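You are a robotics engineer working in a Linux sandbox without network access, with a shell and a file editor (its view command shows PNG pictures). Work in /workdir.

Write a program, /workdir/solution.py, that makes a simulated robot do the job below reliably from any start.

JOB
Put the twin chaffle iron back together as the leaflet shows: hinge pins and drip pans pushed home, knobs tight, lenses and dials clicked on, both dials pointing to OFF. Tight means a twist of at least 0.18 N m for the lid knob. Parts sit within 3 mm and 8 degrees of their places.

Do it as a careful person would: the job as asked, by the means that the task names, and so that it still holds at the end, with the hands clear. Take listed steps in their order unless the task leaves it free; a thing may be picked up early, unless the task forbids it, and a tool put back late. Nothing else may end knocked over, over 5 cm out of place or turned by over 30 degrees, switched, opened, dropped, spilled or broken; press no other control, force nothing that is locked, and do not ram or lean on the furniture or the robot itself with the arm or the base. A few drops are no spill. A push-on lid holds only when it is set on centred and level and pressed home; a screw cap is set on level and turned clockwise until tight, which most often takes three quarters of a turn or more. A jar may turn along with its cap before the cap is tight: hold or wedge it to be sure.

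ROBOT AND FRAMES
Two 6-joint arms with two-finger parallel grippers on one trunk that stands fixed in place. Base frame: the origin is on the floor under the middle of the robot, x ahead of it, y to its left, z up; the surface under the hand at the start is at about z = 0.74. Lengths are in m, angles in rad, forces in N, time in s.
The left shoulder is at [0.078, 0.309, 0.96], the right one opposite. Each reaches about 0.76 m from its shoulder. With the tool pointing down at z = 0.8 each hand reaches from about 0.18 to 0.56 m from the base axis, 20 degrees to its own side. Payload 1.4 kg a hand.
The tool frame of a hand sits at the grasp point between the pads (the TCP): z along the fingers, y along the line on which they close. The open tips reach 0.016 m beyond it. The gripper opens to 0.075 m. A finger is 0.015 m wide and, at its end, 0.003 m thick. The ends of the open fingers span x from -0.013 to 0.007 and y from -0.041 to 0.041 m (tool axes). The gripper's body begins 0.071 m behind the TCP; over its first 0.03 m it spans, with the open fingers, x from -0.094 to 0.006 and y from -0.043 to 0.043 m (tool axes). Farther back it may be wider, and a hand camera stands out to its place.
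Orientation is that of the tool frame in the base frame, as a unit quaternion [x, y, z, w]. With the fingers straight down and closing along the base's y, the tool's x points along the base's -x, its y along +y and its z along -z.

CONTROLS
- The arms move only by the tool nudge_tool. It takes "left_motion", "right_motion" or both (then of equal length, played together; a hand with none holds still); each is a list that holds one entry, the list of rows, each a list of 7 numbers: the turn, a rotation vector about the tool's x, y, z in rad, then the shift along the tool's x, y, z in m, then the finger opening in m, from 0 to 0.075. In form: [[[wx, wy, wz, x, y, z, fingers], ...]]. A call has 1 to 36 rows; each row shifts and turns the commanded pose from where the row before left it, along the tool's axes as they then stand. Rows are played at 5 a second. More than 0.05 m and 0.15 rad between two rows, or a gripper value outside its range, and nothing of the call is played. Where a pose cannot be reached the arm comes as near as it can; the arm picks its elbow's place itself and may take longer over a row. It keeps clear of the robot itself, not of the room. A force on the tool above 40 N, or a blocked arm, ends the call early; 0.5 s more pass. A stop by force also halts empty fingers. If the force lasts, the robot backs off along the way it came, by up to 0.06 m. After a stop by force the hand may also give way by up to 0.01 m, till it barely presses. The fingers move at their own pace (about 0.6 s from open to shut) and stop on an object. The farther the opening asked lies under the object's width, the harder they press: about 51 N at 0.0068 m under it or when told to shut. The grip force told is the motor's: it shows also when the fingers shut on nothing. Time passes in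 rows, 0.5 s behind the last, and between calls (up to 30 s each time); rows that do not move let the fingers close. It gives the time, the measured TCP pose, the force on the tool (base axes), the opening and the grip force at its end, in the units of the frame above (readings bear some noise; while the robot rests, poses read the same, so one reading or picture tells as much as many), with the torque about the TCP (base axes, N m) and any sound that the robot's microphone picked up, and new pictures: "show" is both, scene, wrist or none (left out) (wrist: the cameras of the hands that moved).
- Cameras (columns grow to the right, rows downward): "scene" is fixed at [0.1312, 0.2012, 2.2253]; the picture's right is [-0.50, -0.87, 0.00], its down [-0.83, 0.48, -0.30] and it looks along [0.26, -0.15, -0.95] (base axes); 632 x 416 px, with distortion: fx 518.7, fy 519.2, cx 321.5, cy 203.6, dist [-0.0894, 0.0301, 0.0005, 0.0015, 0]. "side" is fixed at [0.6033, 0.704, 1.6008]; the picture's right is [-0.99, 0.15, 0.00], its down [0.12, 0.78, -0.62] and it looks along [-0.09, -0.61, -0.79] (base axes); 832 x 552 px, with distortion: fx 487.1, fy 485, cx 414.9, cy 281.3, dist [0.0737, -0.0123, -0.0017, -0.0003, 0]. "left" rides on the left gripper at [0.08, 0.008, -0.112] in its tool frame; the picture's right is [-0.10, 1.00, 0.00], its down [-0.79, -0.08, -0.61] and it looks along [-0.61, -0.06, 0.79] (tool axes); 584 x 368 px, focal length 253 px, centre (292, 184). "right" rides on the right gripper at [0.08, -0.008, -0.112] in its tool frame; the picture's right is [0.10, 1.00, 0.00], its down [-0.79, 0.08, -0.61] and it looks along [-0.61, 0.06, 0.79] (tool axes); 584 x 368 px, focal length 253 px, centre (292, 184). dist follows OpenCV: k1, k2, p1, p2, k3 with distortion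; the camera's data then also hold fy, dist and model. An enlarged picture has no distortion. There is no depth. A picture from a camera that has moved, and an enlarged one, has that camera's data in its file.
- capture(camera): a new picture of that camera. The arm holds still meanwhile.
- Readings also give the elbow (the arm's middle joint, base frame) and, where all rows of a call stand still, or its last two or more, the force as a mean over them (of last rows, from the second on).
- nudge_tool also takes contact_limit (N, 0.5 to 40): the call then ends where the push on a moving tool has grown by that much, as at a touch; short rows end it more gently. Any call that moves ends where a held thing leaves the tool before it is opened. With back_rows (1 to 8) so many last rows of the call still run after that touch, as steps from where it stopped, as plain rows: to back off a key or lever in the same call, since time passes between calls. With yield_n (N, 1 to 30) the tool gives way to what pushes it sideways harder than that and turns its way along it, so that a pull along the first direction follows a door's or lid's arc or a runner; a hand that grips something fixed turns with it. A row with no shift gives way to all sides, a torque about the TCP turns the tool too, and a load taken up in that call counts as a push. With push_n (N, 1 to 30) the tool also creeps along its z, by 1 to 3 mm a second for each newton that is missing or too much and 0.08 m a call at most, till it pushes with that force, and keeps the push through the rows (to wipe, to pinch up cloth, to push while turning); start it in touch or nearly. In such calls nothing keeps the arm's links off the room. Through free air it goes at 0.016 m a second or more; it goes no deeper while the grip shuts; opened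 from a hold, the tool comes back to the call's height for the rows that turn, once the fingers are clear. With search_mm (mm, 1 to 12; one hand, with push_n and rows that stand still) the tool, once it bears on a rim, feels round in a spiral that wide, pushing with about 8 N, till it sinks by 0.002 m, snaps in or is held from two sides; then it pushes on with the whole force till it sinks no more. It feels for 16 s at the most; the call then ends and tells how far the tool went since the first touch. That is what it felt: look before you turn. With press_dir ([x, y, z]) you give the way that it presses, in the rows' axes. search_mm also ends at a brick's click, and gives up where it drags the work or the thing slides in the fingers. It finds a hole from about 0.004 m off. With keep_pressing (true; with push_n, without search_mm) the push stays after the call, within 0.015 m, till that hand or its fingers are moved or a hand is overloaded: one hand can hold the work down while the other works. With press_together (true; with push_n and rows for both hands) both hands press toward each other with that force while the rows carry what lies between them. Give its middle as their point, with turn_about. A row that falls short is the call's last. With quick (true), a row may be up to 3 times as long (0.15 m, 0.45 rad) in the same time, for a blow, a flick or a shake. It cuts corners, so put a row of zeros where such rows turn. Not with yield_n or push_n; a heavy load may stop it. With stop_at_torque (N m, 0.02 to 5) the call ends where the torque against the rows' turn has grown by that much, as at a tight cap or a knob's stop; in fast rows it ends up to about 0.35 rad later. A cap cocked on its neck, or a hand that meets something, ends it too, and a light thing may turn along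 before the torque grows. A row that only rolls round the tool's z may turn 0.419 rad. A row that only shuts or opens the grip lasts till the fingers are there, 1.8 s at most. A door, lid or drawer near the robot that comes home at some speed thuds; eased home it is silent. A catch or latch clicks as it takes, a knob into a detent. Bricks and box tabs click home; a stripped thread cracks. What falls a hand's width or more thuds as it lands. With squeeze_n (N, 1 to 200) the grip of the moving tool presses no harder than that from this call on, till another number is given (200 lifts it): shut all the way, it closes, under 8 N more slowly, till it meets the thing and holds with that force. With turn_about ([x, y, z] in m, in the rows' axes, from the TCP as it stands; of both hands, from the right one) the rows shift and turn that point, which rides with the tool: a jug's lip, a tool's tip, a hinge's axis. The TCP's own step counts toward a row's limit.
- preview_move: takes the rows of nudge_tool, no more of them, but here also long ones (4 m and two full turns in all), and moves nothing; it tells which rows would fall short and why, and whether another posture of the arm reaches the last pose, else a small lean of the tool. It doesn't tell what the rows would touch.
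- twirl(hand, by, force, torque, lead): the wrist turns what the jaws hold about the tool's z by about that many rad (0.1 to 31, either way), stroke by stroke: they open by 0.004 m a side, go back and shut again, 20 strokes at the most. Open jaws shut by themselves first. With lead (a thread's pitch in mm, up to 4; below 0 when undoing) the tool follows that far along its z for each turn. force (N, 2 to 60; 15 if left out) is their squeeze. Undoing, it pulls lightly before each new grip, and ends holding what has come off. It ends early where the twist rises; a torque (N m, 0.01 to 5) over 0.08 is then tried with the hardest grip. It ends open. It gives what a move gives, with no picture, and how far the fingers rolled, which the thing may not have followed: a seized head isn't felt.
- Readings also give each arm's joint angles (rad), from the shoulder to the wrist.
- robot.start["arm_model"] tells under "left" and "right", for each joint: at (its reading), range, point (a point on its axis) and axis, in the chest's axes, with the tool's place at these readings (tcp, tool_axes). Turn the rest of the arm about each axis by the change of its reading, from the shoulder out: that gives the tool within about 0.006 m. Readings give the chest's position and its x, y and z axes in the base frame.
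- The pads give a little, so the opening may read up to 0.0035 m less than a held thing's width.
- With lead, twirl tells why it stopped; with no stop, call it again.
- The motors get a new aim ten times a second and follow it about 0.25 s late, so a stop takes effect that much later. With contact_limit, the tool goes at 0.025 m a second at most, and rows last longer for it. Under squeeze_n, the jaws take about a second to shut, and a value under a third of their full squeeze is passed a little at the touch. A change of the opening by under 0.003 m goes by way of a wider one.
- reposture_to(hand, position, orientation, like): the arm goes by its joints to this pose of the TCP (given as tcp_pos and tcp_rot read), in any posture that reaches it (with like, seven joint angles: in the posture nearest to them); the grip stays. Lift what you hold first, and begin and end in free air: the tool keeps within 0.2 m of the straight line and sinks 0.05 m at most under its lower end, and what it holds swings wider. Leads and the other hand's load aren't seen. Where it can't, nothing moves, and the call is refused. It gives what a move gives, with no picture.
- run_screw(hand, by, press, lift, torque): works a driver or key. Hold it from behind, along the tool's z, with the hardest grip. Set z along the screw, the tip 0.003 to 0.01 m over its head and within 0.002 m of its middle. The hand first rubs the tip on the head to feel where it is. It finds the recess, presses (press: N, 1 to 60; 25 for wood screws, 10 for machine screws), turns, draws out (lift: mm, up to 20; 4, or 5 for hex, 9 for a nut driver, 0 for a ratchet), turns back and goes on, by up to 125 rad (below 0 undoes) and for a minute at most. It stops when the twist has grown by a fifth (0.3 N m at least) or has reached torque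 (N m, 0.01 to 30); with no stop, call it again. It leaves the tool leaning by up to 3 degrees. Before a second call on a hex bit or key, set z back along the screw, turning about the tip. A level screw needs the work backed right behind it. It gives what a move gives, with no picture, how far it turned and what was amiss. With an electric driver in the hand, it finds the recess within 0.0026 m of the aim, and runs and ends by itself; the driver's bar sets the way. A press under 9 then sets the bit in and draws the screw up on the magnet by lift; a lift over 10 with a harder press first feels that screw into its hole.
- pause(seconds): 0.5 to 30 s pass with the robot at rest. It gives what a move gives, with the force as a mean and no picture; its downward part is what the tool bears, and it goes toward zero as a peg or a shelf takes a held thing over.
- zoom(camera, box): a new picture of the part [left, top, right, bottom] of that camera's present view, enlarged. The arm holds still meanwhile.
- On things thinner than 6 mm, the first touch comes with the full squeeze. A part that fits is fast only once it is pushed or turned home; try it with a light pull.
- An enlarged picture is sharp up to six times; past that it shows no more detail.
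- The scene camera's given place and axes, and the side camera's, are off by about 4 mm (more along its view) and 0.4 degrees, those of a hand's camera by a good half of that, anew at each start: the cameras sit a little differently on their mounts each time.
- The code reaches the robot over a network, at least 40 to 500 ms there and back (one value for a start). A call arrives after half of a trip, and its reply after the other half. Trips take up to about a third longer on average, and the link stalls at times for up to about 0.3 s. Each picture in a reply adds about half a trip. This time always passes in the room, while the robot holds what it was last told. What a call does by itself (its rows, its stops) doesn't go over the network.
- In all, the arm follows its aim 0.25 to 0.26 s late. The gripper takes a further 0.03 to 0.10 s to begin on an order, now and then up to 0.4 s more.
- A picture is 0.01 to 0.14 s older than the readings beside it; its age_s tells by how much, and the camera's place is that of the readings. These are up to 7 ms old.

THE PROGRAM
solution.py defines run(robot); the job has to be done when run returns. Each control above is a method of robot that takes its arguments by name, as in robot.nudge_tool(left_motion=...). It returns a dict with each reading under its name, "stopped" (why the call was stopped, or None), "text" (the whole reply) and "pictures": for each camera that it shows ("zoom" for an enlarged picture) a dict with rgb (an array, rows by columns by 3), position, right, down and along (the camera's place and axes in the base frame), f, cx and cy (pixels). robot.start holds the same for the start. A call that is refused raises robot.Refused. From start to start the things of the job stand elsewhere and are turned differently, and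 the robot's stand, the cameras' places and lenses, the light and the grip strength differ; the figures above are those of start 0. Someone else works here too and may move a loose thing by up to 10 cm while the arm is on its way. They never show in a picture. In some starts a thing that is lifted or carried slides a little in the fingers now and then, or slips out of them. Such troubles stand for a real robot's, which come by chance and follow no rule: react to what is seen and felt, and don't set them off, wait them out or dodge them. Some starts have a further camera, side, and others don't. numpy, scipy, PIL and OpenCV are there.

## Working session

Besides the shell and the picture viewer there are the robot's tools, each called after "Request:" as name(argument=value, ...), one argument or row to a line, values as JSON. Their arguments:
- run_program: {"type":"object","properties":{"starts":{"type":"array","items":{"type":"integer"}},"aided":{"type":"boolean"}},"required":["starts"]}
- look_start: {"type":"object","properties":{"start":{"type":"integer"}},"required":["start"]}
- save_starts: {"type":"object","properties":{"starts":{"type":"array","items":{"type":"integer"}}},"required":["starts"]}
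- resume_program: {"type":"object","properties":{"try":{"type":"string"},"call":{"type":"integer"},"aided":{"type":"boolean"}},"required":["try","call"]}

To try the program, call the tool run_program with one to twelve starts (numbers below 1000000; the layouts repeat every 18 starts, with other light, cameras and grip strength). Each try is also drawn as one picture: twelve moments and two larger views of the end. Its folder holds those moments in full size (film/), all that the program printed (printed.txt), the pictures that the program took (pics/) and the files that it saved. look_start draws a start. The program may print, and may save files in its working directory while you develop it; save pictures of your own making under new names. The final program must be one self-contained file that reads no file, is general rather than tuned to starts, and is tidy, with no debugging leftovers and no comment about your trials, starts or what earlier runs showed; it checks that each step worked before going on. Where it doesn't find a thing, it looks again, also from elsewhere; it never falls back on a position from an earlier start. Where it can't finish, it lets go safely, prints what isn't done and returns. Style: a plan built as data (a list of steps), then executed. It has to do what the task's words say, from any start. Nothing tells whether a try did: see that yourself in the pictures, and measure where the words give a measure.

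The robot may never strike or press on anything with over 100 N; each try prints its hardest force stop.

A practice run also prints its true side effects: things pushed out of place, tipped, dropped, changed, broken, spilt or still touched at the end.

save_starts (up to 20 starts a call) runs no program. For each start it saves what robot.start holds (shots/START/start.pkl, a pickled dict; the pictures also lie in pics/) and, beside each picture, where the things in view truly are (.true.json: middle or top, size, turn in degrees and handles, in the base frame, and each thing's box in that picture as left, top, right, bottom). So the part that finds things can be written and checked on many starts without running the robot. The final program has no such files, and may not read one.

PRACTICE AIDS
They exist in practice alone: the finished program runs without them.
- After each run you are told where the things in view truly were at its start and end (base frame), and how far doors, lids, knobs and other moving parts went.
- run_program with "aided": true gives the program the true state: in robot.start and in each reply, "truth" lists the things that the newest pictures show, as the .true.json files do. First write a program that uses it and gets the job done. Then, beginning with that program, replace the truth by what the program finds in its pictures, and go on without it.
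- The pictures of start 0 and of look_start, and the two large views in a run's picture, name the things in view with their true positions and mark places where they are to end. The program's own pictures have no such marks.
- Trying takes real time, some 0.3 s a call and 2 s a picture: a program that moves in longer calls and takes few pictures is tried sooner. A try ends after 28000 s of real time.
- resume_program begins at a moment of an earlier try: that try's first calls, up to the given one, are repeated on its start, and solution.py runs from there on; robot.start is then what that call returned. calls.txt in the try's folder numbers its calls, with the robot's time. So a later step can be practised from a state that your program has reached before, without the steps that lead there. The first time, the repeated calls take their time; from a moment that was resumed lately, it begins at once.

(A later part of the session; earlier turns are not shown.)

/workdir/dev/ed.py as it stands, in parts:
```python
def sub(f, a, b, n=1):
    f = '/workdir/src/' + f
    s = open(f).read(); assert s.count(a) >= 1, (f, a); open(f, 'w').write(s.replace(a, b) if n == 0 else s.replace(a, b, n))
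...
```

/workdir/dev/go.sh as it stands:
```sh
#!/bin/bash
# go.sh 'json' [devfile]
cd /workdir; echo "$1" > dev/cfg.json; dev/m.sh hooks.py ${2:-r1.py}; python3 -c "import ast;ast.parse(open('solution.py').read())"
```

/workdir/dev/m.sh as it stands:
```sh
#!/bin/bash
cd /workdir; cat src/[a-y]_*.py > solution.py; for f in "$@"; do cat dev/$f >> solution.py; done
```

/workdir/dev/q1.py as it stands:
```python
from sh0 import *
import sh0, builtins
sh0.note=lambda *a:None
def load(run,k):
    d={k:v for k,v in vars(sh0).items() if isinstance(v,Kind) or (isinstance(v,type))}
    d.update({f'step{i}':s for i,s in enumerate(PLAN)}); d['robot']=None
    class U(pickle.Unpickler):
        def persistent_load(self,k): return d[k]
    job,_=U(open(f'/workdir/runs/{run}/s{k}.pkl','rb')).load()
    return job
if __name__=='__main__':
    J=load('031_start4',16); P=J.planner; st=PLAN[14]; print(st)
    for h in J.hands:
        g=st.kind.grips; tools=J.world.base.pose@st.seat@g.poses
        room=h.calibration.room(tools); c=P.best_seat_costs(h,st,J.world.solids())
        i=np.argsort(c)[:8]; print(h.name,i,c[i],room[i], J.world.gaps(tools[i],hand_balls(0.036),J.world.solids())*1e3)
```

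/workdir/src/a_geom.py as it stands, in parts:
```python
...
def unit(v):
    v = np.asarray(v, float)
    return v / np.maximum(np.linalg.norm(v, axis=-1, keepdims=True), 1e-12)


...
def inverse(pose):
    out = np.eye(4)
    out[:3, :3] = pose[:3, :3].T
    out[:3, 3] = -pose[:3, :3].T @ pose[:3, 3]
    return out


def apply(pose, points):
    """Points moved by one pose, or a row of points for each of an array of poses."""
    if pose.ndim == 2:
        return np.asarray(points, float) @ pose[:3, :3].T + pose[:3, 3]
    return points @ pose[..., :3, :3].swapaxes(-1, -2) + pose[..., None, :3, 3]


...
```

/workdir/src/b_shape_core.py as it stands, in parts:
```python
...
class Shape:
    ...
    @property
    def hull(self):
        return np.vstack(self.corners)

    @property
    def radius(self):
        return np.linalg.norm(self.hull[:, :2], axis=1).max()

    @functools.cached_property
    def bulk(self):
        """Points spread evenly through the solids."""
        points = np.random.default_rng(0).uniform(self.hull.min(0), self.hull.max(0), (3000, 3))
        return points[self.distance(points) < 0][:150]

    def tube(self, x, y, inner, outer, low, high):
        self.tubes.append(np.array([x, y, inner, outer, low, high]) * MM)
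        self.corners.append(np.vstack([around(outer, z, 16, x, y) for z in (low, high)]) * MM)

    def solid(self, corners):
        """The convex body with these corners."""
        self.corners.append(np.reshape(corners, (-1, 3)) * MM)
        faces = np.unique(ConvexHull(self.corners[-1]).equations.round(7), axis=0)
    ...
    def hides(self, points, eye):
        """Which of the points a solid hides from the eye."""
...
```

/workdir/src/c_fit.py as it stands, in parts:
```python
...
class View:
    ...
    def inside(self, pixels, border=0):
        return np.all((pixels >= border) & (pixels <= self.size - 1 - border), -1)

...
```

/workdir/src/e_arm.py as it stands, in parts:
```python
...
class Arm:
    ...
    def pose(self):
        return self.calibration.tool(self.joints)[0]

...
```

```bash
cd /workdir; cat src/h_world.py src/i_hand.py
```

```text
# ---------------------------------------------------------------- what lies where

@dataclass(eq=False)
class Thing:
    """The base or a part. Once it has a step, it is on the base and moves with it; it is fast when the step's finish is made."""
    kind: Kind
    pose: np.ndarray
    step: object = None
    fast: bool = False
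    checked: bool = False
    faults: int = 0

    @property
    def solid(self):
        return self.kind.shape, self.pose

    @property
    def askew(self):
        """Whether it lies in any other way than upright on the table."""
        return not np.allclose(self.pose, level(self.pose))

    @property
    def surround(self):
        return apply(self.pose, 1.3 * self.kind.shape.hull)


def level(pose, height=TABLE):
    return flat_pose(pose[0, 3], pose[1, 3], height, yaw_of(pose))


def zoom_box(view, pixels, most):
    """The least box of the picture's own shape that holds the pixels, enlarging by so much at most."""
    half = view.size / 2 * np.clip((np.ptp(pixels, axis=0) / view.size).max(), 1 / most, 1)
    middle = np.clip((pixels.min(0) + pixels.max(0)) / 2, half, view.size - half)
    return [int(round(v)) for v in (*(middle - half), *(middle + half))]


class World:
    """The table and the things on it, as the scene camera and the hands have seen them."""
    SOUGHT = (TEAL, YELLOW, LOWER, UPPER, RING, PAN, KNOB, DIAL, LENS, PIN)

    def __init__(self, robot):
        self.robot, self.things, self.fixed = robot, [], []
        self.base = self.eye = self.map = self.top = self.wide = self.table_colour = None
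        self.random = np.random.default_rng(0)

    def solids(self, *but):
        return self.fixed + [thing.solid for thing in self.things if thing not in but]

    def loose(self, kind=None):
        return [thing for thing in self.things if thing.step is None and thing is not self.base and kind in (None, thing.kind)]

    def within(self, zone):
        """The loose things that are in this solid or next to it."""
        shape, pose = zone
        return [thing for thing in self.loose() if shape.distance(apply(inverse(pose) @ thing.pose, thing.kind.shape.hull)).min() < 0.014]

    def part(self, step):
        return next((thing for thing in self.things if thing.step is step), None)

    def riders(self, thing):
        """The pin and the knob that hold a lid."""
        return [other for other in self.things if other.step and thing.step and other.step.on is thing.step]

    def drift(self, step):
        """The shift, in the base's frame, of a knob's seat with the lid that it goes on."""
        if step.kind is not KNOB:
            return np.eye(4)
        return shift(*(inverse(self.base.pose) @ self.part(step.on).pose - step.on.seat)[:2, 3], 0)

    def move(self, thing, pose):
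        """Moves a thing together with all that it carries."""
        change, thing.pose = pose @ inverse(thing.pose), pose
        for other in self.things:
            if other.step and thing is self.base:
                other.pose = change @ other.pose
        for rider in self.riders(thing):
            if rider.kind is KNOB:
                rider.pose = pose @ inverse(thing.step.seat) @ rider.step.seat

    @staticmethod
    def clearances(points, solids, far):
        """How far each point is from the table and these solids, up to a bound."""
        gaps = np.minimum(points[:, 2] - TABLE, far)
        for shape, pose in solids:
            corners = apply(pose, shape.hull)
            near = np.flatnonzero(np.maximum(corners.min(0) - points, points - corners.max(0)).max(1) < gaps)
            gaps[near] = np.minimum(gaps[near], shape.distance(apply(inverse(pose), points[near])))
        return gaps

    def gaps(self, poses, balls, solids, far=0.03):
        """For each pose, the least gap between the balls that ride with it and the table or these solids."""
        radii = np.tile(balls[:, 3], len(poses))
        gaps = self.clearances(apply(poses, balls[:, :3]).reshape(-1, 3), solids, far + radii) - radii
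        return gaps.reshape(len(poses), len(balls)).min(1, initial=far)

    def falls(self, thing, scatter, count=1000):
        """Poses in which a part may have come to rest; each lies as low as it can at some place near the part's pose."""
        shape, cell, cells = thing.kind.shape, 3 * MM, (144, 144, 40)
        middle = shape.bulk.mean(0)
        corner = np.r_[apply(thing.pose, middle)[:2] - cell * cells[0] / 2, TABLE]
        grid = corner + cell * mesh(*map(np.arange, cells))
        heights = (grid[:, 2] * (self.clearances(grid, self.solids(thing), cell) < cell / 2)).reshape(cells).max(2)
        places = apply(thing.pose, middle)[:2] + np.clip(scatter * self.random.standard_t(2, (count, 2)), -0.11, 0.11)
        turns = turn(2, yaw_of(thing.pose) + 0.3 * self.random.standard_t(2, count))
        if thing.kind in CANS:
            turns = turn(2, self.random.uniform(0, 2 * math.pi, count)) @ turn(0, self.random.choice((0, math.pi / 2), count))
        lowest = flat_pose(*places.T, 2 * TABLE, 0)
        for about_x, about_y in mesh(*[np.array([0, 9, -9, 20, -20, 38, -38]) * DEG] * 2):
            poses = turn(0, about_x) @ turn(1, about_y) @ turns
            poses[:, :2, 3] = places
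            points = apply(poses, np.vstack([shape.bulk, shape.hull]) - middle)
            x, y = np.moveaxis(np.round((points - corner) / cell).astype(int)[..., :2], -1, 0)
            poses[:, 2, 3] = (heights[x, y] - points[..., 2]).max(1)
            lowest = np.where(poses[:, 2:3, 3:] < lowest[:, 2:3, 3:], poses, lowest)
        return lowest @ shift(-middle)

    def rests(self, thing, pose):
        """Near 1 if a part at this pose touches the table or other things without being inside them, else less."""
        gaps = self.clearances(apply(pose, np.vstack([thing.kind.shape.bulk, thing.kind.shape.hull])), self.solids(thing), 0.02)
        return math.exp(-5 * np.mean(gaps < -2.5 * MM) - max(gaps.min() - 3 * MM, 0) / 0.02)

    def overview(self):
        """Enlarged scene pictures that cover the arms' reach at about 1 mm a pixel."""
        self.wide = wide = View(self.robot.capture(camera="scene")["pictures"]["scene"], self.eye)
        places = mesh(np.arange(0.13, 0.9, 0.02), np.arange(-0.74, 0.75, 0.02), [TABLE])
        pixels, depth = wide.project(places[np.hypot(places[:, 0], np.abs(places[:, 1]) - 0.3) < 0.9])
        pixels, times = pixels[wide.inside(pixels)], np.clip(np.median(depth) / wide.focal / MM, 1, 6)
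        size, boxes = 0.92 * wide.size / times, []
        rows = np.linspace(pixels[:, 1].min(), pixels[:, 1].max(), math.ceil(np.ptp(pixels[:, 1]) / size[1]) + 1)
        for top, bottom in zip(rows, rows[1:]):
            strip = pixels[(pixels[:, 1] >= top) & (pixels[:, 1] <= bottom), 0]
            columns = np.linspace(strip.min(), strip.max(), math.ceil(np.ptp(strip) / size[0]) + 1)
            boxes += [zoom_box(wide, np.array([[left, top], [right, bottom]]), times) for left, right in zip(columns, columns[1:])]
        return [View(self.robot.zoom(camera="scene", box=box)["pictures"]["zoom"], wide.pose) for box in boxes]

    def colours_on_table(self, view):
        """The colours of a view from above, with all ruled out but the table top; notes its outline and the leaflet."""
        middle = view.project(mesh(np.linspace(0.3, 0.7, 60), np.linspace(-0.45, 0.45, 120), [TABLE]))[0].astype(int)
        self.table_colour = np.median(Colours.features(view.rgb[None, middle[:, 1], middle[:, 0]])[0], 0)
        colours = Colours(view, self.table_colour)
        self.top = colours.largest("table")
        if len(self.top) < 3:
            raise Setback("the table is not in view")
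        colours.rule_out(255 - self.table_mask(view))
        paper = colours.largest("white")
        if len(paper) and np.ptp(paper[:, 1]) > 0.2:
            left, right = (paper[np.argmax(paper @ (-1, 0.5 * side))] for side in (1, -1))
            self.fixed = [(leaflet_shape(np.linalg.norm(left - right) / MM),
                           flat_pose(*(left + right) / 2, TABLE, math.atan2(right[0] - left[0], left[1] - right[1])))]
        colours.rule_out(view.covered(self.fixed, 4))
        return colours

    def table_mask(self, view):
        places = view.on_plane(mesh(*(np.arange(2, n, 4) for n in view.size)), TABLE)
        faces = ConvexHull(self.top).equations
        inside = ((places[:, :2] @ faces[:, :2].T + faces[:, 2]).max(1) < 0).reshape((view.size + 1) // 4).T
        return cv2.resize(inside.astype(np.uint8) * 255, tuple(view.size), interpolation=cv2.INTER_NEAREST)

    def find(self, kind, colours, others):
        """The pose of the likeliest thing of this kind that stands on the table in a view, or None."""
        view = colours.view
        for _ in range(3):
            pose, score = colours.best_place(kind, TABLE)
            if score < 0.45:
                break
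            cover = spread((3, 3, 0.1), (0.05, 0.05, 0.3 / max(kind.shape.radius, 0.05)))
            fits = [fit_pose([view], kind.shape, pose @ turn(2, flip), cover, others) for flip in (0, math.pi)[:1 + (kind is BASE)]]
            fit = max(fits, key=lambda fit: fit.seen)
            pose = pointing([view], fit.pose) if kind is DIAL else fit.pose
            colours.rule_out(view.covered([(kind.shape, fit.pose)], 3))
            if pose is not None and fit.seen * score > 0.2:
                return level(pose)
        return None

    def chart(self):
        """The first look: takes the scene camera's height from the base's size, finds the parts and maps the table."""
        views = self.overview()
        view = TableMap(views).view
        rough = self.find(BASE, self.colours_on_table(view), [])
        if rough is None:
            raise Setback("the base is not in view")
        seen = fit_pose(views, BASE.shape, rough, spread((4, 4, 8), (0.01, 0.01, 0.5))).pose
        self.eye = shift(0, 0, TABLE - seen[2, 3]) @ views[0].pose
        for view in views:
            view.pose = self.eye
        self.map = TableMap(views)
        self.survey(self.map.view)
        view = self.map.view
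        self.map.learn((self.table_mask(view) & ~view.covered(self.solids(), 3)).T > 0)

    def survey(self, view=None):
        """Finds the base and the parts that stand on the table anew; one that does not show is taken to be where it was."""
        view = view or TableMap(self.overview()).view
        colours = self.colours_on_table(view)
        pose = self.find(BASE, colours, [])
        if pose is None:
            raise Setback("the base is not in view")
        self.base = self.base or Thing(BASE, pose)
        unseen = [thing for thing in self.loose() if not thing.askew]
        self.things = [self.base, *(thing for thing in self.things[1:] if thing not in unseen)]
        self.move(self.base, pose)
        colours.rule_out(view.covered(self.solids(), 3))
        for kind in self.SOUGHT:
            for _ in range(self.missing(kind)):
                pose = self.find(kind, colours, self.solids())
                if pose is not None:
                    alike = sorted((thing for thing in unseen if thing.kind is kind), key=lambda thing: apart(thing.pose, pose))
                    self.things.append(Thing(kind, pose))
                    unseen = [thing for thing in unseen if thing not in alike[:1]]
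        self.things += unseen

    def missing(self, kind):
        return sum(step.kind is kind for step in PLAN) - sum(thing.kind is kind for thing in self.things)

    def close_views(self, points):
        """Enlarged scene pictures of the base and of these points."""
        boxes = [zoom_box(self.wide, self.wide.project(shown)[0], 6) for shown in (self.base.surround, points)]
        return [View(self.robot.zoom(camera="scene", box=box)["pictures"]["zoom"], self.eye) for box in boxes]

    def see(self, thing, views, shift_mm, turn_deg):
        return self.fit(thing, views, thing.pose, spread(shift_mm, turn_deg))

    def fit(self, thing, views, prior, cover, *hiding):
        fit = fit_pose(views, thing.kind.shape, prior, cover, [*hiding, *self.solids(thing)])
        turned = pointing(views, fit.pose) if thing.kind is DIAL else None
        fit.pose = fit.pose if turned is None else turned
        return fit


# ---------------------------------------------------------------- an arm with its camera, among the things

TIPS = np.array([0.0, 0.0, 0.016])


def raised(pose, height):
    return shift(0, 0, height) @ pose


def backed(tools, distance):
    """Tool poses drawn back upward in the plane of their fingers."""
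    out = tools.copy()
    out[..., :3, 3] += distance * unit(UP - tools[..., :3, 1] * tools[..., 2:3, 1])
    return out


class Hand(Arm):
    """Travels clear of the things, looks at them, and keeps track of the part that it holds."""
    MOUNTS = {1: (-0.4966, -0.5477, 1.6011), -1: (-0.5332, -0.4838, 1.4148)}
    FINGERS_BOX = [146, 110, 438, 294]

    def __init__(self, robot, name, world):
        super().__init__(robot, name)
        self.world, self.load, self.held, self.table_colour = world, None, None, np.zeros(3, np.float32)
        self.mount = twisted(shift(0.0796, 0.0078 * self.side, -0.1118), np.r_[0, 0, 0, self.MOUNTS[self.side]])
        self.rest = shift(shoulder(self.side)) @ turn(2, 1.3 * self.side) @ shift(0.22, 0, 0.04) @ POINTING_DOWN

    def read(self, reply):
        super().read(reply)
        if getattr(self, "load", None):
            self.load.pose = self.pose @ self.held

    @property
    def solid(self):
        return hand_shape(min(self.width, WIDE)), self.pose

    def balls(self, opening):
        balls = hand_balls(opening)
        if self.load:
            corners = apply(self.held, self.load.kind.shape.hull)
            balls = np.vstack([balls, np.c_[corners, np.full(len(corners), 3 * MM)]])
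        return balls

    def travel(self, goal, opening=None, margin=0.012):
        """Goes to a pose, up at first and down at last, and no higher than it takes to clear all things."""
        balls = self.balls(max(self.width, opening or 0))
        start, end = self.calibration.true_joints(np.array([self.pose, goal]))
        count = 2 + math.ceil(np.abs(end - start) @ (0.5, 0.4, 0.3, 0.15, 0.12, 0.08) / 0.034)
        foot, seat = self.calibration.ends()
        path = np.array([foot @ chain(self.side, start + (end - start) * share)[0] @ seat
                         for share in 0.5 - 0.5 * np.cos(np.linspace(0, math.pi, count))])
        lifts, solids = np.zeros(count), self.world.solids(self.load)
        for _ in range(30):
            poses = path.copy()
            poses[:, 2, 3] += lifts
            close = (self.world.gaps(poses, balls, solids) < margin) | (body_gap(poses) < 0.028)
            if not close.any():
                break
            lifts += 0.008 * close
            lifts = np.minimum(np.maximum.accumulate(lifts), np.maximum.accumulate(lifts[::-1])[::-1])
        else:
            raise Setback("there is no free way")
        path[:, 2, 3] += np.max([np.pad(lifts, 2, "edge")[i:i + count] for i in range(5)], axis=0)
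        self.follow([*self.steps(self.pose, path[0]), *path, *self.steps(path[-1], goal)], opening=opening)

    @staticmethod
    def steps(start, end, length=0.018):
        """Poses along a line that slow down toward its end."""
        twist = twist_between(start, end)
        count = 2 + int(1.6 * max(np.linalg.norm(twist[:3]), 0.15 * np.linalg.norm(twist[3:])) / length)
        return [twisted(start, twist * math.sin(0.5 * math.pi * i / (count + 0.5)) / math.sin(0.5 * math.pi * count / (count + 0.5)))
                for i in range(1, count + 1)]

    def glide(self, goal, length=0.012, **options):
        self.follow(self.steps(self.pose, goal, length), **options)

    def settle(self, goal, within):
        """Glides to a pose and corrects until the fingertips read as being there."""
        for _ in range(3):
            self.glide(goal, 0.006)
            if np.linalg.norm(apply(goal, TIPS) - apply(self.pose, TIPS)) < within:
                break

    def grip(self, opening, **options):
        if not self.in_step:
            self.fall_in_step(self.joints + self.lag.state[:6])
        self.play([self.aim], opening, **options)

    @property
    def empty(self):
        """Whether fingers that were told to shut have nothing between them."""
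        return self.width < 8 * MM

    @property
    def parked(self):
        return apart(self.pose, self.rest) < 0.05

    def park(self):
        if not self.parked:
            self.travel(self.rest, margin=0.025)

    def doubt(self, point):
        """The covariance of the hand's pose, as a twist about this point."""
        pose, slope = self.calibration.tool(self.joints)
        return carried(slope @ self.calibration.cover @ slope.T, pose[:3, 3], point)

    def look(self):
        """Takes a picture; the table's speckles in it correct the arm's calibration."""
        view = View(self.robot.capture(camera=self.name)["pictures"][self.name], self.pose @ self.mount)
        eye = view.pose[:3, 3]
        bare = ~view.covered([self.solid, *self.world.solids()], 5)
        fit = self.world.map.locate(view, 4 * self.doubt(eye) + spread(1, 0.3), bare)
        if fit:
            seen = fit.pose @ inverse(self.mount)
            cover = carried(fit.cover + spread(0.3, 0.08), eye, seen[:3, 3])
            self.calibration.update(self.joints, seen, np.linalg.inv(cover))
            bare &= self.world.table_mask(view)
            self.table_colour = np.median(Colours.features(view.rgb[None, bare > 0][:, ::5])[0], 0)
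            self.read(self.reply)
        view.pose, view.located = self.pose @ self.mount, bool(fit)
        return view

    def close_views(self, points):
        """A wide picture and an enlarged one of these points."""
        view = self.look()
        box = zoom_box(view, np.clip(view.project(points)[0], 0, view.size), 4)
        return [view, View(self.robot.zoom(camera=self.name, box=box)["pictures"]["zoom"], view.pose)]

    def lookouts(self):
        """Poses spread over the hand's half of the table."""
        for reach, swing, heading, tilt in ((0.33, 0, 0, 0), (0.42, -0.4, 0.4, 15), (0.45, 0.2, -0.7, 30), (0.36, -0.3, -1.3, 0),
                                            (0.48, -0.1, -0.1, 25)):
            place = shoulder(self.side) + reach * np.array([math.cos(swing), self.side * math.sin(swing), 0])
            yield shift(*place[:2], TABLE + 0.15) @ hand_turn(heading * self.side, tilt * DEG)

    def get_bearings(self):
        """Measures the camera's mount on the fingers, then the arm's errors from a few poses over the table."""
        for i, pose in enumerate(self.lookouts()):
            self.travel(pose, WIDE, 0.029)
            if i == 0:
                view = View(self.robot.zoom(camera=self.name, box=self.FINGERS_BOX)["pictures"]["zoom"], self.mount)
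                fit = fit_pose([view], hand_shape(WIDE), np.eye(4), spread((1.5, 1.5, 4), 0.25, self.mount))
                self.mount = inverse(fit.pose) @ self.mount if fit.seen > 0.3 else self.mount
            self.look()

    def see(self, thing, views, shift_mm, turn_deg):
        """Fits a thing that does not move with the hand; the result holds in the hand's present reckoning."""
        cover = spread(shift_mm, turn_deg) + self.doubt(thing.pose[:3, 3])
        return self.fit(thing, views, thing.pose, cover)

    def see_load(self, views, shift_mm, turn_deg):
        """Fits the held part, which may have shifted along and turned about the tool's axes by so much."""
        cover = carried(spread(shift_mm, turn_deg, self.pose), apply(self.pose, (0, 0, 0.01)), self.load.pose[:3, 3])
        return self.fit(self.load, views, self.load.pose, cover)

    def fit(self, thing, views, prior, cover):
        return self.world.fit(thing, views, prior, cover, self.solid)

    def hold(self, thing, pose):
        self.load, self.held, thing.pose = thing, inverse(self.pose) @ pose, pose
        self.burden = self.held[:3, 3]

    def unload(self):
        self.load = None
        self.lag.weigh(0, 0)
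```

```bash
cd /workdir; cat src/b_shape_core.py src/c_fit.py
```

```text
# ---------------------------------------------------------------- shapes

def around(radius, z, count, x=0.0, y=0.0):
    angle = (np.arange(count) + 0.5) * 2 * math.pi / count
    return np.c_[x + radius * np.cos(angle), y + radius * np.sin(angle), np.full(count, z)]


def mesh(*axes):
    return np.stack(np.meshgrid(*axes, indexing="ij"), -1).reshape(-1, len(axes)).astype(float)


class Shape:
    """A thing in its own frame, given in mm: solids that hide and block, edges and coloured spots that show."""
    SKIN = 0.35 * MM

    def __init__(self, spacing):
        self.spacing = spacing
        self.tubes, self.blocks, self.corners, self.barrels, self.rims = [], [], [], [], []
        self.marks, self.spots = np.zeros((0, 7)), {}

    @property
    def hull(self):
        return np.vstack(self.corners)

    @property
    def radius(self):
        return np.linalg.norm(self.hull[:, :2], axis=1).max()

    def bulk(self):
        """Points spread evenly through the solids."""
        points = np.random.default_rng(0).uniform(self.hull.min(0), self.hull.max(0), (3000, 3))
        return points[self.distance(points) < 0][:150]

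    def tube(self, x, y, inner, outer, low, high):
        self.tubes.append(np.array([x, y, inner, outer, low, high]) * MM)
        self.corners.append(np.vstack([around(outer, z, 16, x, y) for z in (low, high)]) * MM)

    def solid(self, corners):
        """The convex body with these corners."""
        self.corners.append(np.reshape(corners, (-1, 3)) * MM)
        faces = np.unique(ConvexHull(self.corners[-1]).equations.round(7), axis=0)
        self.blocks.append((faces[:, :3], -faces[:, 3]))
        return np.array(corners, float)

    def block(self, xs, ys, zs):
        return self.solid([[(xs[i], ys[j], z) for i, j in ((0, 0), (1, 0), (1, 1), (0, 1))] for z in zs])

    def paint(self, colour, points):
        self.spots[colour] = np.vstack([self.spots.get(colour, np.zeros((0, 3))), np.reshape(points, (-1, 3)) * MM])

    def mark(self, points, tangents, weight):
        self.marks = np.vstack([self.marks, np.c_[points * MM, tangents, np.full(len(points), weight)]])

    def stroke(self, start, end, weight=1.0):
        start, end = np.array(start, float), np.array(end, float)
        count = max(2, round(np.linalg.norm(end - start) / self.spacing))
        share = (np.arange(count)[:, None] + 0.8) / (count + 0.6)
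        self.mark(start + share * (end - start), np.tile(unit(end - start), (count, 1)), weight)

    def frame(self, ends, weight=1.0):
        """Marks all edges of a prism."""
        for i in range(len(ends[0])):
            self.stroke(ends[0][i], ends[1][i], weight)
            for end in ends:
                self.stroke(end[i - 1], end[i], weight)

    def circle(self, centre, radius, weight=1.0, axis=2):
        count = max(8, round(2 * math.pi * radius / self.spacing))
        angle = np.arange(count) * 2 * math.pi / count
        radial = np.roll(np.c_[np.zeros(count), np.cos(angle), np.sin(angle)], axis, 1)
        self.mark(np.array(centre) + radius * radial, np.cross(np.eye(3)[axis], radial), weight)

    def barrel(self, start, end, radius, end_radius=None, weight=1.0):
        """A round surface whose outline depends on where it is seen from."""
        ends = np.array([start, end], float) * MM
        count = max(2, round(np.linalg.norm(ends[1] - ends[0]) / (self.spacing * MM)))
        self.barrels.append((ends, radius * MM, (radius if end_radius is None else end_radius) * MM, weight, count))

    def rounded(self, centre, radius, fillet, weight=1.0):
        """A rounded rim (a torus about z) whose outline depends on where it is seen from."""
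        count = max(8, round(2 * math.pi * (radius + abs(fillet)) / self.spacing))
        self.rims.append((np.array(centre) * MM, radius * MM, fillet * MM, weight, count))

    def edges(self, eye):
        marks = [self.marks]
        for (start, end), first, last, weight, count in self.barrels:
            axis = unit(end - start)
            toward = unit(eye - start - axis * ((eye - start) @ axis))
            sine = min(first / max((eye - start) @ toward, 1e-6), 0.9)
            share = (np.arange(count)[:, None] + 0.8) / (count + 0.6)
            for hand in (1, -1):
                out = hand * np.cross(axis, toward) * math.sqrt(1 - sine ** 2) + toward * sine
                a, b = start + first * out, end + last * out
                marks.append(np.c_[a + share * (b - a), np.tile(np.r_[unit(b - a), weight], (count, 1))])
        for centre, radius, fillet, weight, count in self.rims:
            angle = np.arange(count) * 2 * math.pi / count
            radial = np.c_[np.cos(angle), np.sin(angle), np.zeros(count)]
            tangent, core = np.cross(UP, radial), centre + radius * radial
            out = unit(np.cross(tangent, eye - core))
            out *= np.sign((out * radial).sum(1, keepdims=True) + 1e-9)
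            marks.append(np.c_[core + fillet * out, tangent, np.full(count, weight)])
        marks = np.vstack(marks)
        return marks[:, :3], marks[:, 3:6], marks[:, 6]

    def hides(self, points, eye):
        """Which of the points a solid hides from the eye."""
        way = eye - points
        way = np.where(np.abs(way) < 1e-9, 1e-9, way)
        hidden = np.zeros(len(points), bool)
        for normals, limits in self.blocks:
            rate = way @ normals.T
            cross = (limits - self.SKIN - points @ normals.T) / np.where(np.abs(rate) < 1e-12, 1e-12, rate)
            hidden |= np.where(rate < 0, cross, 0).max(1, initial=0) < np.where(rate > 0, cross, 1).min(1, initial=1)
        level = (way[:, :2] ** 2).sum(1)
        for x, y, inner, outer, low, high in self.tubes:
            offset = points[:, :2] - (x, y)
            middle = -(offset * way[:, :2]).sum(1) / level
            miss = (offset ** 2).sum(1) / level - middle ** 2
            half = np.sqrt(np.maximum((outer - self.SKIN) ** 2 / level - miss, 0))
            a, b = (low + self.SKIN - points[:, 2]) / way[:, 2], (high - self.SKIN - points[:, 2]) / way[:, 2]
            enter = np.maximum(np.maximum(np.minimum(a, b), middle - half), 0)
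            leave = np.minimum(np.minimum(np.maximum(a, b), middle + half), 1)
            bore = np.sqrt(np.maximum((inner + self.SKIN) ** 2 / level - miss, 0)) * (inner > 0)
            hidden |= (enter < leave) & ((enter < middle - bore) | (leave > middle + bore))
        return hidden

    def distance(self, points):
        """How far the points lie outside the solids, or a little less."""
        best = np.full(len(points), np.inf)
        for normals, limits in self.blocks:
            best = np.minimum(best, (points @ normals.T - limits).max(1))
        for x, y, inner, outer, low, high in self.tubes:
            radius = np.hypot(points[:, 0] - x, points[:, 1] - y)
            aside = np.maximum(radius - outer, inner - radius if inner else -1)
            above = np.maximum(points[:, 2] - high, low - points[:, 2])
            best = np.minimum(best, np.where((aside > 0) & (above > 0), np.hypot(aside, above), np.maximum(aside, above)))
        return best

# ---------------------------------------------------------------- pictures and edge fitting

class View:
    """A picture without distortion and the pose of its camera (axes: right, down, along)."""

    def __init__(self, picture, pose=None):
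        self.rgb = np.ascontiguousarray(picture["rgb"], np.uint8)
        self.focal = float(picture["f"])
        self.centre = np.array([picture["cx"], picture["cy"]], float) - 0.5
        self.size = np.array(self.rgb.shape[1::-1])
        self.pose = given_pose(picture) if pose is None else pose

    def project(self, points):
        local = apply(inverse(self.pose), points)
        depth = np.maximum(local[..., 2], 1e-3)
        return local[..., :2] / depth[..., None] * self.focal + self.centre, depth

    def motion(self, points):
        """Pixels per metre for small moves of the points."""
        pixels, depth = self.project(points)
        axes = self.pose[:3, :3].T
        slope = (pixels - self.centre) / self.focal
        return (axes[:2] - slope[..., None] * axes[2]) * (self.focal / depth)[..., None, None]

    def rays(self, pixels):
        slope = (np.asarray(pixels, float) - self.centre) / self.focal
        return np.concatenate([slope, np.ones(slope.shape[:-1] + (1,))], -1) @ self.pose[:3, :3].T

    def on_plane(self, pixels, height):
        rays = self.rays(pixels)
        return self.pose[:3, 3] + rays * (height - self.pose[2, 3]) / np.minimum(rays[..., 2:], -1e-6)

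    def inside(self, pixels, border=0):
        return np.all((pixels >= border) & (pixels <= self.size - 1 - border), -1)

    def covered(self, solids, margin=0):
        """A mask of the pixels that these shapes, each with its pose, cover."""
        mask = np.zeros(self.size[::-1], np.uint8)
        for shape, pose in solids:
            for corners in shape.corners:
                pixels, depth = self.project(apply(pose, corners))
                if depth.max() > 0.01:
                    hull = cv2.convexHull(np.clip(pixels, -2e4, 2e4).astype(np.int32))
                    cv2.fillConvexPoly(mask, hull, 255)
        return cv2.dilate(mask, np.ones((2 * margin + 1,) * 2, np.uint8))


def given_pose(picture):
    axes = np.column_stack([picture[k] for k in ("right", "down", "along")]).astype(float)
    left, _, right = np.linalg.svd(axes)
    pose = shift(np.asarray(picture["position"], float))
    pose[:3, :3] = left @ right
    return pose


def tone(rgb):
    """Channels in which a step between two dark surfaces counts about as much as between bright ones."""
    root = np.sqrt(rgb.astype(np.float32) + 4)
    return cv2.transform(root, np.array([[0.33, 0.34, 0.33], [0.5, 0, -0.5], [-0.35, 0.7, -0.35]], np.float32))


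@dataclass
class Fit:
    """A fitted pose, its covariance, the share of the expected edges that was seen, and their number."""
    pose: np.ndarray
    cover: np.ndarray
    seen: float
    count: int


class EdgeSet:
    """The edges of a shape that one view should show at a pose."""
    HALF_STEP = 0.35

    def __init__(self, view, shape, pose, others):
        eye = view.pose[:3, 3]
        points, tangents, self.weight = shape.edges(apply(inverse(pose), eye))
        self.local = points
        points, tangents = apply(pose, points), tangents @ pose[:3, :3].T
        pixels, depth = view.project(points)
        keep = view.inside(pixels, 3) & (depth > 0.02)
        for solid, place in [(shape, pose), *others]:
            back = inverse(place)
            keep[keep] = ~solid.hides(apply(back, points[keep]), apply(back, eye))
        motion = view.motion(points)
        along = np.einsum("nij,nj->ni", motion, tangents)
        length = np.linalg.norm(along, axis=1) * depth / view.focal
        keep &= length > 0.2
        along = unit(along[keep])
        self.view, self.local, self.pixels, self.depth = view, self.local[keep], pixels[keep], depth[keep]
        self.weight = self.weight[keep] * np.minimum(length[keep], 1)
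        self.along, self.normal = along, along[:, ::-1] * (1, -1)
        self.slope = motion[keep] @ lever(points[keep] - pose[:3, 3])

    def scorer(self, blur, reach):
        """A function that rates twists by how well the edges then lie on steps in the picture."""
        low = np.maximum(self.pixels.min(0) - reach - 4 * blur, 0).astype(int)
        high = np.minimum(self.pixels.max(0) + reach + 4 * blur + 1, self.view.size).astype(int)
        scale = min(1.0, 1.2 / blur)
        crop = tone(self.view.rgb[low[1]:high[1], low[0]:high[0]])
        size = np.maximum(np.round((high - low) * scale).astype(int), 2)
        crop = cv2.GaussianBlur(cv2.resize(crop, tuple(size), interpolation=cv2.INTER_AREA), (0, 0), 0.9)
        du, dv = cv2.Sobel(crop, -1, 1, 0, scale=0.3), cv2.Sobel(crop, -1, 0, 1, scale=0.3)
        tensor = np.dstack([(du * du).sum(2), 2 * (du * dv).sum(2), (dv * dv).sum(2)])
        pick = slice(None, None, max(1, len(self.pixels) // 160))
        scale = size / (high - low)
        start = ((self.pixels[pick] - low + 0.5) * scale - 0.5).astype(np.float32)
        slope = (self.slope[pick] * scale[:, None]).astype(np.float32)
        nx, ny = self.normal[pick].T
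        form = np.stack([nx * nx - ny * ny, 2 * nx * ny, ny * ny - nx * nx], -1).astype(np.float32)
        weight = self.weight[pick] * len(self.pixels) / len(start)

        def rate(twists):
            at = start + (twists.astype(np.float32) @ slope.reshape(-1, 6).T).reshape(len(twists), -1, 2)
            power = np.einsum("snk,nk->sn", cv2.remap(tensor, at, None, cv2.INTER_LINEAR), form)
            step = np.sqrt(np.maximum(power, 0))
            return (step / (step + 2 * self.HALF_STEP)) @ weight
        return rate

    def steps(self, reach):
        """Offsets (pixels along the normals) and strengths of the steps near each edge point."""
        stride = max(0.75, self.view.focal / self.depth.mean() * 0.1 * MM)
        offsets = np.arange(-math.ceil(reach / stride) - 3, math.ceil(reach / stride) + 4) * stride
        line_up = self.pixels[:, None] + offsets[:, None] * self.normal[:, None]
        profile = 0
        for aside in (-2, -1, 0, 1, 2):
            at = (line_up + aside * stride * self.along[:, None]).astype(np.float32)
            sample = cv2.remap(self.view.rgb, at, None, cv2.INTER_LINEAR, borderMode=cv2.BORDER_REPLICATE)
            profile = profile + 0.2 * sample.astype(np.float32)
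        toned = tone(profile)
        step = np.linalg.norm(toned[:, 3:-1] + toned[:, 4:] - toned[:, 1:-3] - toned[:, :-4], axis=2) / 2
        sharp = np.linalg.norm(2 * (profile[:, 3:-1] - profile[:, 1:-3]) + profile[:, 4:] - profile[:, :-4], axis=2)
        before, here, after = sharp[:, :-2], sharp[:, 1:-1], sharp[:, 2:]
        peak = (here > before) & (here >= after)
        fine = 0.5 * (before - after) / np.minimum(before - 2 * here + after, -1e-6)
        step = step[:, 1:-1]
        return offsets[3:-3] + np.where(peak, fine, 0) * stride, peak * step ** 2 / (step ** 2 + self.HALF_STEP ** 2)


def search_pose(sets, cover):
    """The twist within the prior that lays the edges best on the pictures, found by sampling."""
    random = np.random.default_rng(0)
    values, vectors = np.linalg.eigh(cover)
    root = vectors * np.sqrt(np.maximum(values, 0))
    total = sum(s.weight.sum() for s in sets)
    reaches = [np.sqrt((np.einsum("nij,jk->nik", s.slope, root) ** 2).sum((1, 2))).mean() for s in sets]
    best, width = np.zeros((1, 6)), 1.2
    for share in (0.25, 0.12, 0.06):
        raters = [s.scorer(max(1.0, r * share), 3 * r) for s, r in zip(sets, reaches)]
        for _ in range(2):
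            draws = np.vstack([best, best[random.integers(len(best), size=300)] + width * random.normal(size=(300, 6))])
            score = sum(rate(draws @ root.T) for rate in raters) / total - 0.002 * (draws ** 2).sum(1)
            best, width = draws[np.argsort(-score)[:12]], width * 0.55
    return root @ best[0]


def fit_pose(views, shape, prior, cover, others=()):
    """Fits a shape's pose to its edges in the views, from a prior pose with this twist covariance.

    The shape's size is a little unsure, the more so the less of it shows, so a part of what looks like a move
    along the view is not believed.
    """
    def edge_sets():
        sets = [EdgeSet(view, shape, pose, others) for view in views]
        return [s for s in sets if len(s.pixels) >= 4]

    pose = prior
    sets = edge_sets()
    showing = np.vstack([s.local for s in sets] or [shape.hull])
    extent = np.clip(2.0 * showing.std(0).max(), 0.4 * shape.radius, shape.radius)
    sizing = np.r_[apply(prior, showing.mean(0)) - views[0].pose[:3, 3], 0, 0, 0] * 0.2 * MM * shape.radius / extent ** 2
    believed, cover = cover, cover + np.outer(sizing, sizing)
    known = np.linalg.inv(cover)
    if sets:
        pose = twisted(pose, search_pose(sets, cover))
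        sets = edge_sets()
    info, seen, count = known, 0.0, 0
    for gates in ((0.9, 0.7, 0.5), (0.45, 0.3, 0.25, 0.25)):
        if not sets:
            break
        offset, twist, found = twist_between(prior, pose), np.zeros(6), []
        for s in sets:
            per_mm = np.maximum(s.view.focal / s.depth * MM, 2.4)[:, None]
            found.append((np.einsum("ni,nij->nj", s.normal, s.slope), per_mm, *s.steps(2.5 * gates[0] * per_mm.mean())))
        for gate in gates:
            info, pull, hit = known.copy(), -known @ offset, 0.0
            for s, (slope, per_mm, offsets, strength) in zip(sets, found):
                trust = strength * np.exp(-0.5 * ((offsets - (slope @ twist)[:, None]) / (gate * per_mm)) ** 2)
                rows, choice = np.arange(len(trust)), trust.argmax(1)
                weight = s.weight * trust[rows, choice]
                hit += weight.sum()
                weight = weight / (0.3 * per_mm[:, 0]) ** 2
                info += slope.T @ (slope * weight[:, None])
                pull += slope.T @ (weight * offsets[rows, choice])
            twist = np.linalg.solve(info, pull)
        pose = twisted(pose, twist)
        seen, count = hit / sum(s.weight.sum() for s in sets), sum(len(s.pixels) for s in sets)
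        if gates[-1] > 0.25:
            sets = edge_sets()
    return Fit(twisted(prior, believed @ known @ twist_between(prior, pose)), np.linalg.inv(info), seen, count)
```

```bash
cd /workdir/dev; cp -r ../src /tmp/src_bak5; cat > e42.py <<'EOF'
from ed import *
sub('b_shape_core.py', '''    @functools.cached_property
    def bulk(self):''', '''    @functools.cached_property
    def span(self):
        return np.linalg.norm(self.hull, axis=1).max()

    @functools.cached_property
    def bulk(self):''')
sub('c_fit.py', '''        keep = view.inside(pixels, 3) & (depth > 0.02)
        for solid, place in [(shape, pose), *others]:
            back = inverse(place)
            keep[keep] = ~solid.hides(apply(back, points[keep]), apply(back, eye))
''', '''        keep, line = view.inside(pixels, 3) & (depth > 0.02), unit(pose[:3, 3] - eye)
        for solid, place in [(shape, pose), *others]:
            toward = place[:3, 3] - eye
            if toward @ toward - (toward @ line) ** 2 < (solid.span + shape.span) ** 2:
                back = inverse(place)
                keep[keep] = ~solid.hides(apply(back, points[keep]), apply(back, eye))
''')
EOF
cat ed.py; PYTHONPATH=. python3 e42.py; cat q4.py; cat sh0.py
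```

```text
def sub(f, a, b, n=1):
    f = '/workdir/src/' + f
    s = open(f).read(); assert s.count(a) >= 1, (f, a); open(f, 'w').write(s.replace(a, b) if n == 0 else s.replace(a, b, n))
def between(f, a, b, new):
    f = '/workdir/src/' + f
    s = open(f).read(); i = s.index(a); j = s.index(b, i) if b else len(s); open(f, 'w').write(s[:i] + new + s[j:])
from q1 import *
import json
J=load('031_start13',3); W=J.world; W.random=np.random.default_rng(0)
def pic(n):
    d=json.load(open(f'/workdir/runs/031_start13/pics/{n}.json')); d['rgb']=np.array(Image.open(f'/workdir/runs/031_start13/pics/{n}.png').convert('RGB')); return d
t=Thing(RING,flat_pose(0.534,-0.007,0.827,0)); W.things.append(t)
vs=[View(pic(f'{i}_zoom'),W.eye) for i in range(146,155)]
v=min(vs,key=lambda v:np.linalg.norm(v.project(t.pose[:3,3])[0]-v.size/2))
W.colours_on_table(TableMap(vs).view)
W.close_views=lambda p:[v]
sh0.note=lambda *a:print(a[0],a[3].seen,a[3].count,a[4])
t0=time.time(); F=W.falls(t,0.03); print('falls',time.time()-t0); t0=time.time()
f=J.likeliest_fall(W,t,0.03); print(time.time()-t0, f.pose[:3,3]-W.base.pose[:3,3], tilt_of(f.pose)/DEG)
Image.fromarray(overlay(v,[(RING.shape,f.pose)],scale=2,others=W.solids(t))).save('/tmp/a.png')
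import sys,glob,os
os.environ['OMP_NUM_THREADS']='1'; os.environ['OPENBLAS_NUM_THREADS']='1'
exec(compile(''.join(open(f).read() for f in sorted(glob.glob('/workdir/src/[a-y]_*.py'))),'/workdir/solution.py','exec'))
import pickle,time
from PIL import Image
np.set_printoptions(precision=3,suppress=True,linewidth=170)
exec(open('/workdir/dev/tools.py').read())
```

```bash
cd /workdir/dev; PYTHONPATH=. python3 -m cProfile -s cumtime q4.py 2>&1 | head -45
```

```text
         2655 function calls (2591 primitive calls) in 0.072 seconds

   Ordered by: cumulative time

   ncalls  tottime  percall  cumtime  percall filename:lineno(function)
      6/1    0.000    0.000    0.072    0.072 {built-in method builtins.exec}
        1    0.000    0.000    0.072    0.072 q4.py:1(<module>)
      6/1    0.000    0.000    0.072    0.072 <frozen importlib._bootstrap>:1349(_find_and_load)
      6/1    0.000    0.000    0.072    0.072 <frozen importlib._bootstrap>:1304(_find_and_load_unlocked)
      5/1    0.000    0.000    0.072    0.072 <frozen importlib._bootstrap>:911(_load_unlocked)
      4/1    0.000    0.000    0.072    0.072 <frozen importlib._bootstrap_external>:1017(exec_module)
     14/3    0.000    0.000    0.072    0.024 <frozen importlib._bootstrap>:480(_call_with_frames_removed)
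        1    0.000    0.000    0.071    0.071 q1.py:1(<module>)
        1    0.000    0.000    0.071    0.071 sh0.py:1(<module>)
        3    0.067    0.022    0.067    0.022 {built-in method builtins.compile}
        4    0.000    0.000    0.001    0.000 <frozen importlib._bootstrap_external>:1090(get_code)
        1    0.000    0.000    0.001    0.001 glob.py:1(<module>)
        1    0.000    0.000    0.001    0.001 solution.py:1(<module>)
        4    0.000    0.000    0.001    0.000 __init__.py:330(_compile)
        6    0.000    0.000    0.001    0.000 <frozen importlib._bootstrap>:1240(_find_spec)
        2    0.000    0.000    0.001    0.000 <frozen importlib._bootstrap_external>:1082(source_to_code)
        4    0.000    0.000    0.001    0.000 _compiler.py:743(compile)
        1    0.000    0.000    0.001    0.001 glob.py:16(glob)
       14    0.000    0.000    0.001    0.000 glob.py:90(_iglob)
        6    0.000    0.000    0.001    0.000 <frozen importlib._bootstrap_external>:1548(find_spec)
        3    0.000    0.000    0.001    0.000 __init__.py:287(compile)
        6    0.000    0.000    0.001    0.000 <frozen importlib._bootstrap_external>:1519(_get_spec)
      119    0.000    0.000    0.001    0.000 {method 'join' of 'str' objects}
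        1    0.000    0.000    0.001    0.001 glob.py:135(_glob1)
       21    0.000    0.000    0.001    0.000 <frozen importlib._bootstrap_external>:1621(find_spec)
        1    0.000    0.000    0.000    0.000 fnmatch.py:48(filter)
       14    0.000    0.000    0.000    0.000 sh0.py:3(<genexpr>)
        1    0.000    0.000    0.000    0.000 fnmatch.py:38(_compile_pattern)
        5    0.000    0.000    0.000    0.000 <frozen importlib._bootstrap>:806(module_from_spec)
        4    0.000    0.000    0.000    0.000 _parser.py:970(parse)
        4    0.000    0.000    0.000    0.000 _compiler.py:576(_code)
      8/4    0.000    0.000    0.000    0.000 _parser.py:451(_parse_sub)
        1    0.000    0.000    0.000    0.000 fnmatch.py:74(translate)
        1    0.000    0.000    0.000    0.000 <frozen importlib._bootstrap_external>:1315(create_module)
      8/4    0.000    0.000    0.000    0.000 _parser.py:511(_parse)
        1    0.000    0.000    0.000    0.000 {built-in method _imp.create_dynamic}
        1    0.000    0.000    0.000    0.000 fnmatch.py:85(_translate)
        2    0.000    0.000    0.000    0.000 <frozen importlib._bootstrap_external>:779(_compile_bytecode)
        2    0.000    0.000    0.000    0.000 {built-in method marshal.loads}
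        6    0.000    0.000    0.000    0.000 <frozen importlib._bootstrap>:416(__enter__)
```

```bash
cd /workdir/dev; PYTHONPATH=. python3 q4.py 2>&1 | tail -5; cat ../src/a_geom.py | head -60
```

```text
    ~~~~^^^^^^^^^^^^^^^^^^^^^^^^^^^^^^^^^^^^^^^^^^^^^^^^^^^^^^^^^^^^^^^^^^^^^^^^^^^^^^^^^^^^^^^^^^^^^^^^^^^^^^^^^^^^^^^^^^^^^^
  File "/workdir/solution.py", line 13, in <module>
    import numpy as np
    ^^^^^^^^^^
ModuleNotFoundError: No module named 'cv2'
"""Puts the twin chaffle iron together as its leaflet shows.

The scene camera maps the table top and finds the parts. The speckles of that map and the
edges of the iron tell each hand camera where it truly is, which corrects the arms' readings.
Every part is measured in the fingers, set in place by feel, and looked at afterwards.
"""
import contextlib
import functools
import itertools
import math
from dataclasses import dataclass, field

import cv2
import numpy as np
from scipy.spatial import ConvexHull

cv2.setNumThreads(1)

MM = 1e-3
DEG = math.pi / 180
TABLE = 0.74
UP = np.array([0.0, 0.0, 1.0])


class Setback(Exception):
    """A move or a check did not come off; the step may be tried anew."""


# ---------------------------------------------------------------- poses

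def unit(v):
    v = np.asarray(v, float)
    return v / np.maximum(np.linalg.norm(v, axis=-1, keepdims=True), 1e-12)


def wrap(angle):
    return (angle + math.pi) % (2 * math.pi) - math.pi


def rotation(vector):
    return cv2.Rodrigues(np.asarray(vector, float).reshape(3, 1))[0]


def rotation_vector(matrix):
    sine = 0.5 * np.array([matrix[2, 1] - matrix[1, 2], matrix[0, 2] - matrix[2, 0], matrix[1, 0] - matrix[0, 1]])
    size, cosine = np.linalg.norm(sine), 0.5 * (np.trace(matrix) - 1)
    if cosine < -0.9:
        return cv2.Rodrigues(np.ascontiguousarray(matrix))[0].ravel()
    return sine * (math.atan2(size, cosine) / size if size > 1e-12 else 1.0)


def turn(axis, angle):
    """4 x 4 turns about the x, y or z axis (0, 1, 2), for one angle or an array of them."""
    angle = np.asarray(angle, float)
    out = np.zeros(angle.shape + (4, 4))
    i, j = (axis + 1) % 3, (axis + 2) % 3
    out[..., axis, axis] = out[..., 3, 3] = 1
    out[..., i, i] = out[..., j, j] = np.cos(angle)
    out[..., j, i] = np.sin(angle)
    out[..., i, j] = -out[..., j, i]
```

```bash
cd /workdir/dev; echo $PYTHONPATH; python3 -m cProfile -s cumtime q4.py 2>&1 | head -45 | cut -c1-150
```

```text
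falls 2.564412832260132
fall 0.6876962497837191 209 1.1559470738796909
6.800097703933716 [ 0.004 -0.082  0.041] 12.715029466548438
         1061123 function calls (1045464 primitive calls) in 11.682 seconds

   Ordered by: cumulative time

   ncalls  tottime  percall  cumtime  percall filename:lineno(function)
    408/1    0.008    0.000   11.684   11.684 {built-in method builtins.exec}
        1    0.002    0.002   11.684   11.684 q4.py:1(<module>)
        1    0.001    0.001    6.800    6.800 solution.py:2159(likeliest_fall)
        2    0.514    0.257    5.045    2.522 solution.py:1413(falls)
      132    1.461    0.011    4.295    0.033 solution.py:1397(clearances)
      344    0.001    0.000    4.009    0.012 {built-in method builtins.sorted}
      129    0.002    0.000    3.728    0.029 solution.py:1540(fit)
      129    0.085    0.001    3.724    0.029 solution.py:525(fit_pose)
      122    0.001    0.000    3.530    0.029 solution.py:2172(<genexpr>)
    38411    2.831    0.000    2.831    0.000 {method 'reduce' of 'numpy.ufunc' objects}
    14629    0.015    0.000    2.298    0.000 {method 'max' of 'numpy.ndarray' objects}
    14654    0.008    0.000    2.283    0.000 _methods.py:41(_amax)
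      129    0.106    0.001    2.094    0.016 solution.py:508(search_pose)
       57    0.003    0.000    1.996    0.035 __init__.py:1(<module>)
     1371    0.010    0.000    1.401    0.001 {built-in method builtins.sum}
     1548    0.015    0.000    1.388    0.001 solution.py:520(<genexpr>)
      774    0.337    0.000    1.373    0.002 solution.py:481(rate)
      383    0.003    0.000    1.139    0.003 solution.py:531(edge_sets)
      384    0.132    0.000    1.139    0.003 solution.py:441(__init__)
    495/2    0.004    0.000    1.009    0.504 <frozen importlib._bootstrap>:1349(_find_and_load)
    494/2    0.002    0.000    1.008    0.504 <frozen importlib._bootstrap>:1304(_find_and_load_unlocked)
    473/2    0.002    0.000    1.008    0.504 <frozen importlib._bootstrap>:911(_load_unlocked)
    385/2    0.001    0.000    1.008    0.504 <frozen importlib._bootstrap_external>:1017(exec_module)
   1172/5    0.003    0.000    1.007    0.201 <frozen importlib._bootstrap>:480(_call_with_frames_removed)
        1    0.000    0.000    0.995    0.995 q1.py:1(<module>)
        1    0.000    0.000    0.994    0.994 sh0.py:1(<module>)
        1    0.001    0.001    0.907    0.907 solution.py:1(<module>)
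     1165    0.546    0.000    0.799    0.001 solution.py:333(hides)
     2509    0.458    0.000    0.771    0.000 solution.py:355(distance)
     2070    0.720    0.000    0.720    0.000 {remap}
     9526    0.622    0.000    0.626    0.000 solution.py:84(apply)
        1    0.000    0.000    0.599    0.599 Image.py:2592(save)
        1    0.000    0.000    0.598    0.598 PngImagePlugin.py:1328(_save)
        1    0.000    0.000    0.598    0.598 ImageFile.py:644(_save)
        1    0.000    0.000    0.598    0.598 ImageFile.py:672(_encode_tile)
      132    0.598    0.005    0.598    0.005 {method 'encode' of 'ImagingEncoder' objects}
   468/47    0.001    0.000    0.569    0.012 {built-in method builtins.__import__}
```

```bash
cd /workdir; dev/go.sh '{"fits":0,"pics":1,"drop":0.35}'
```

```text
(no output)
```

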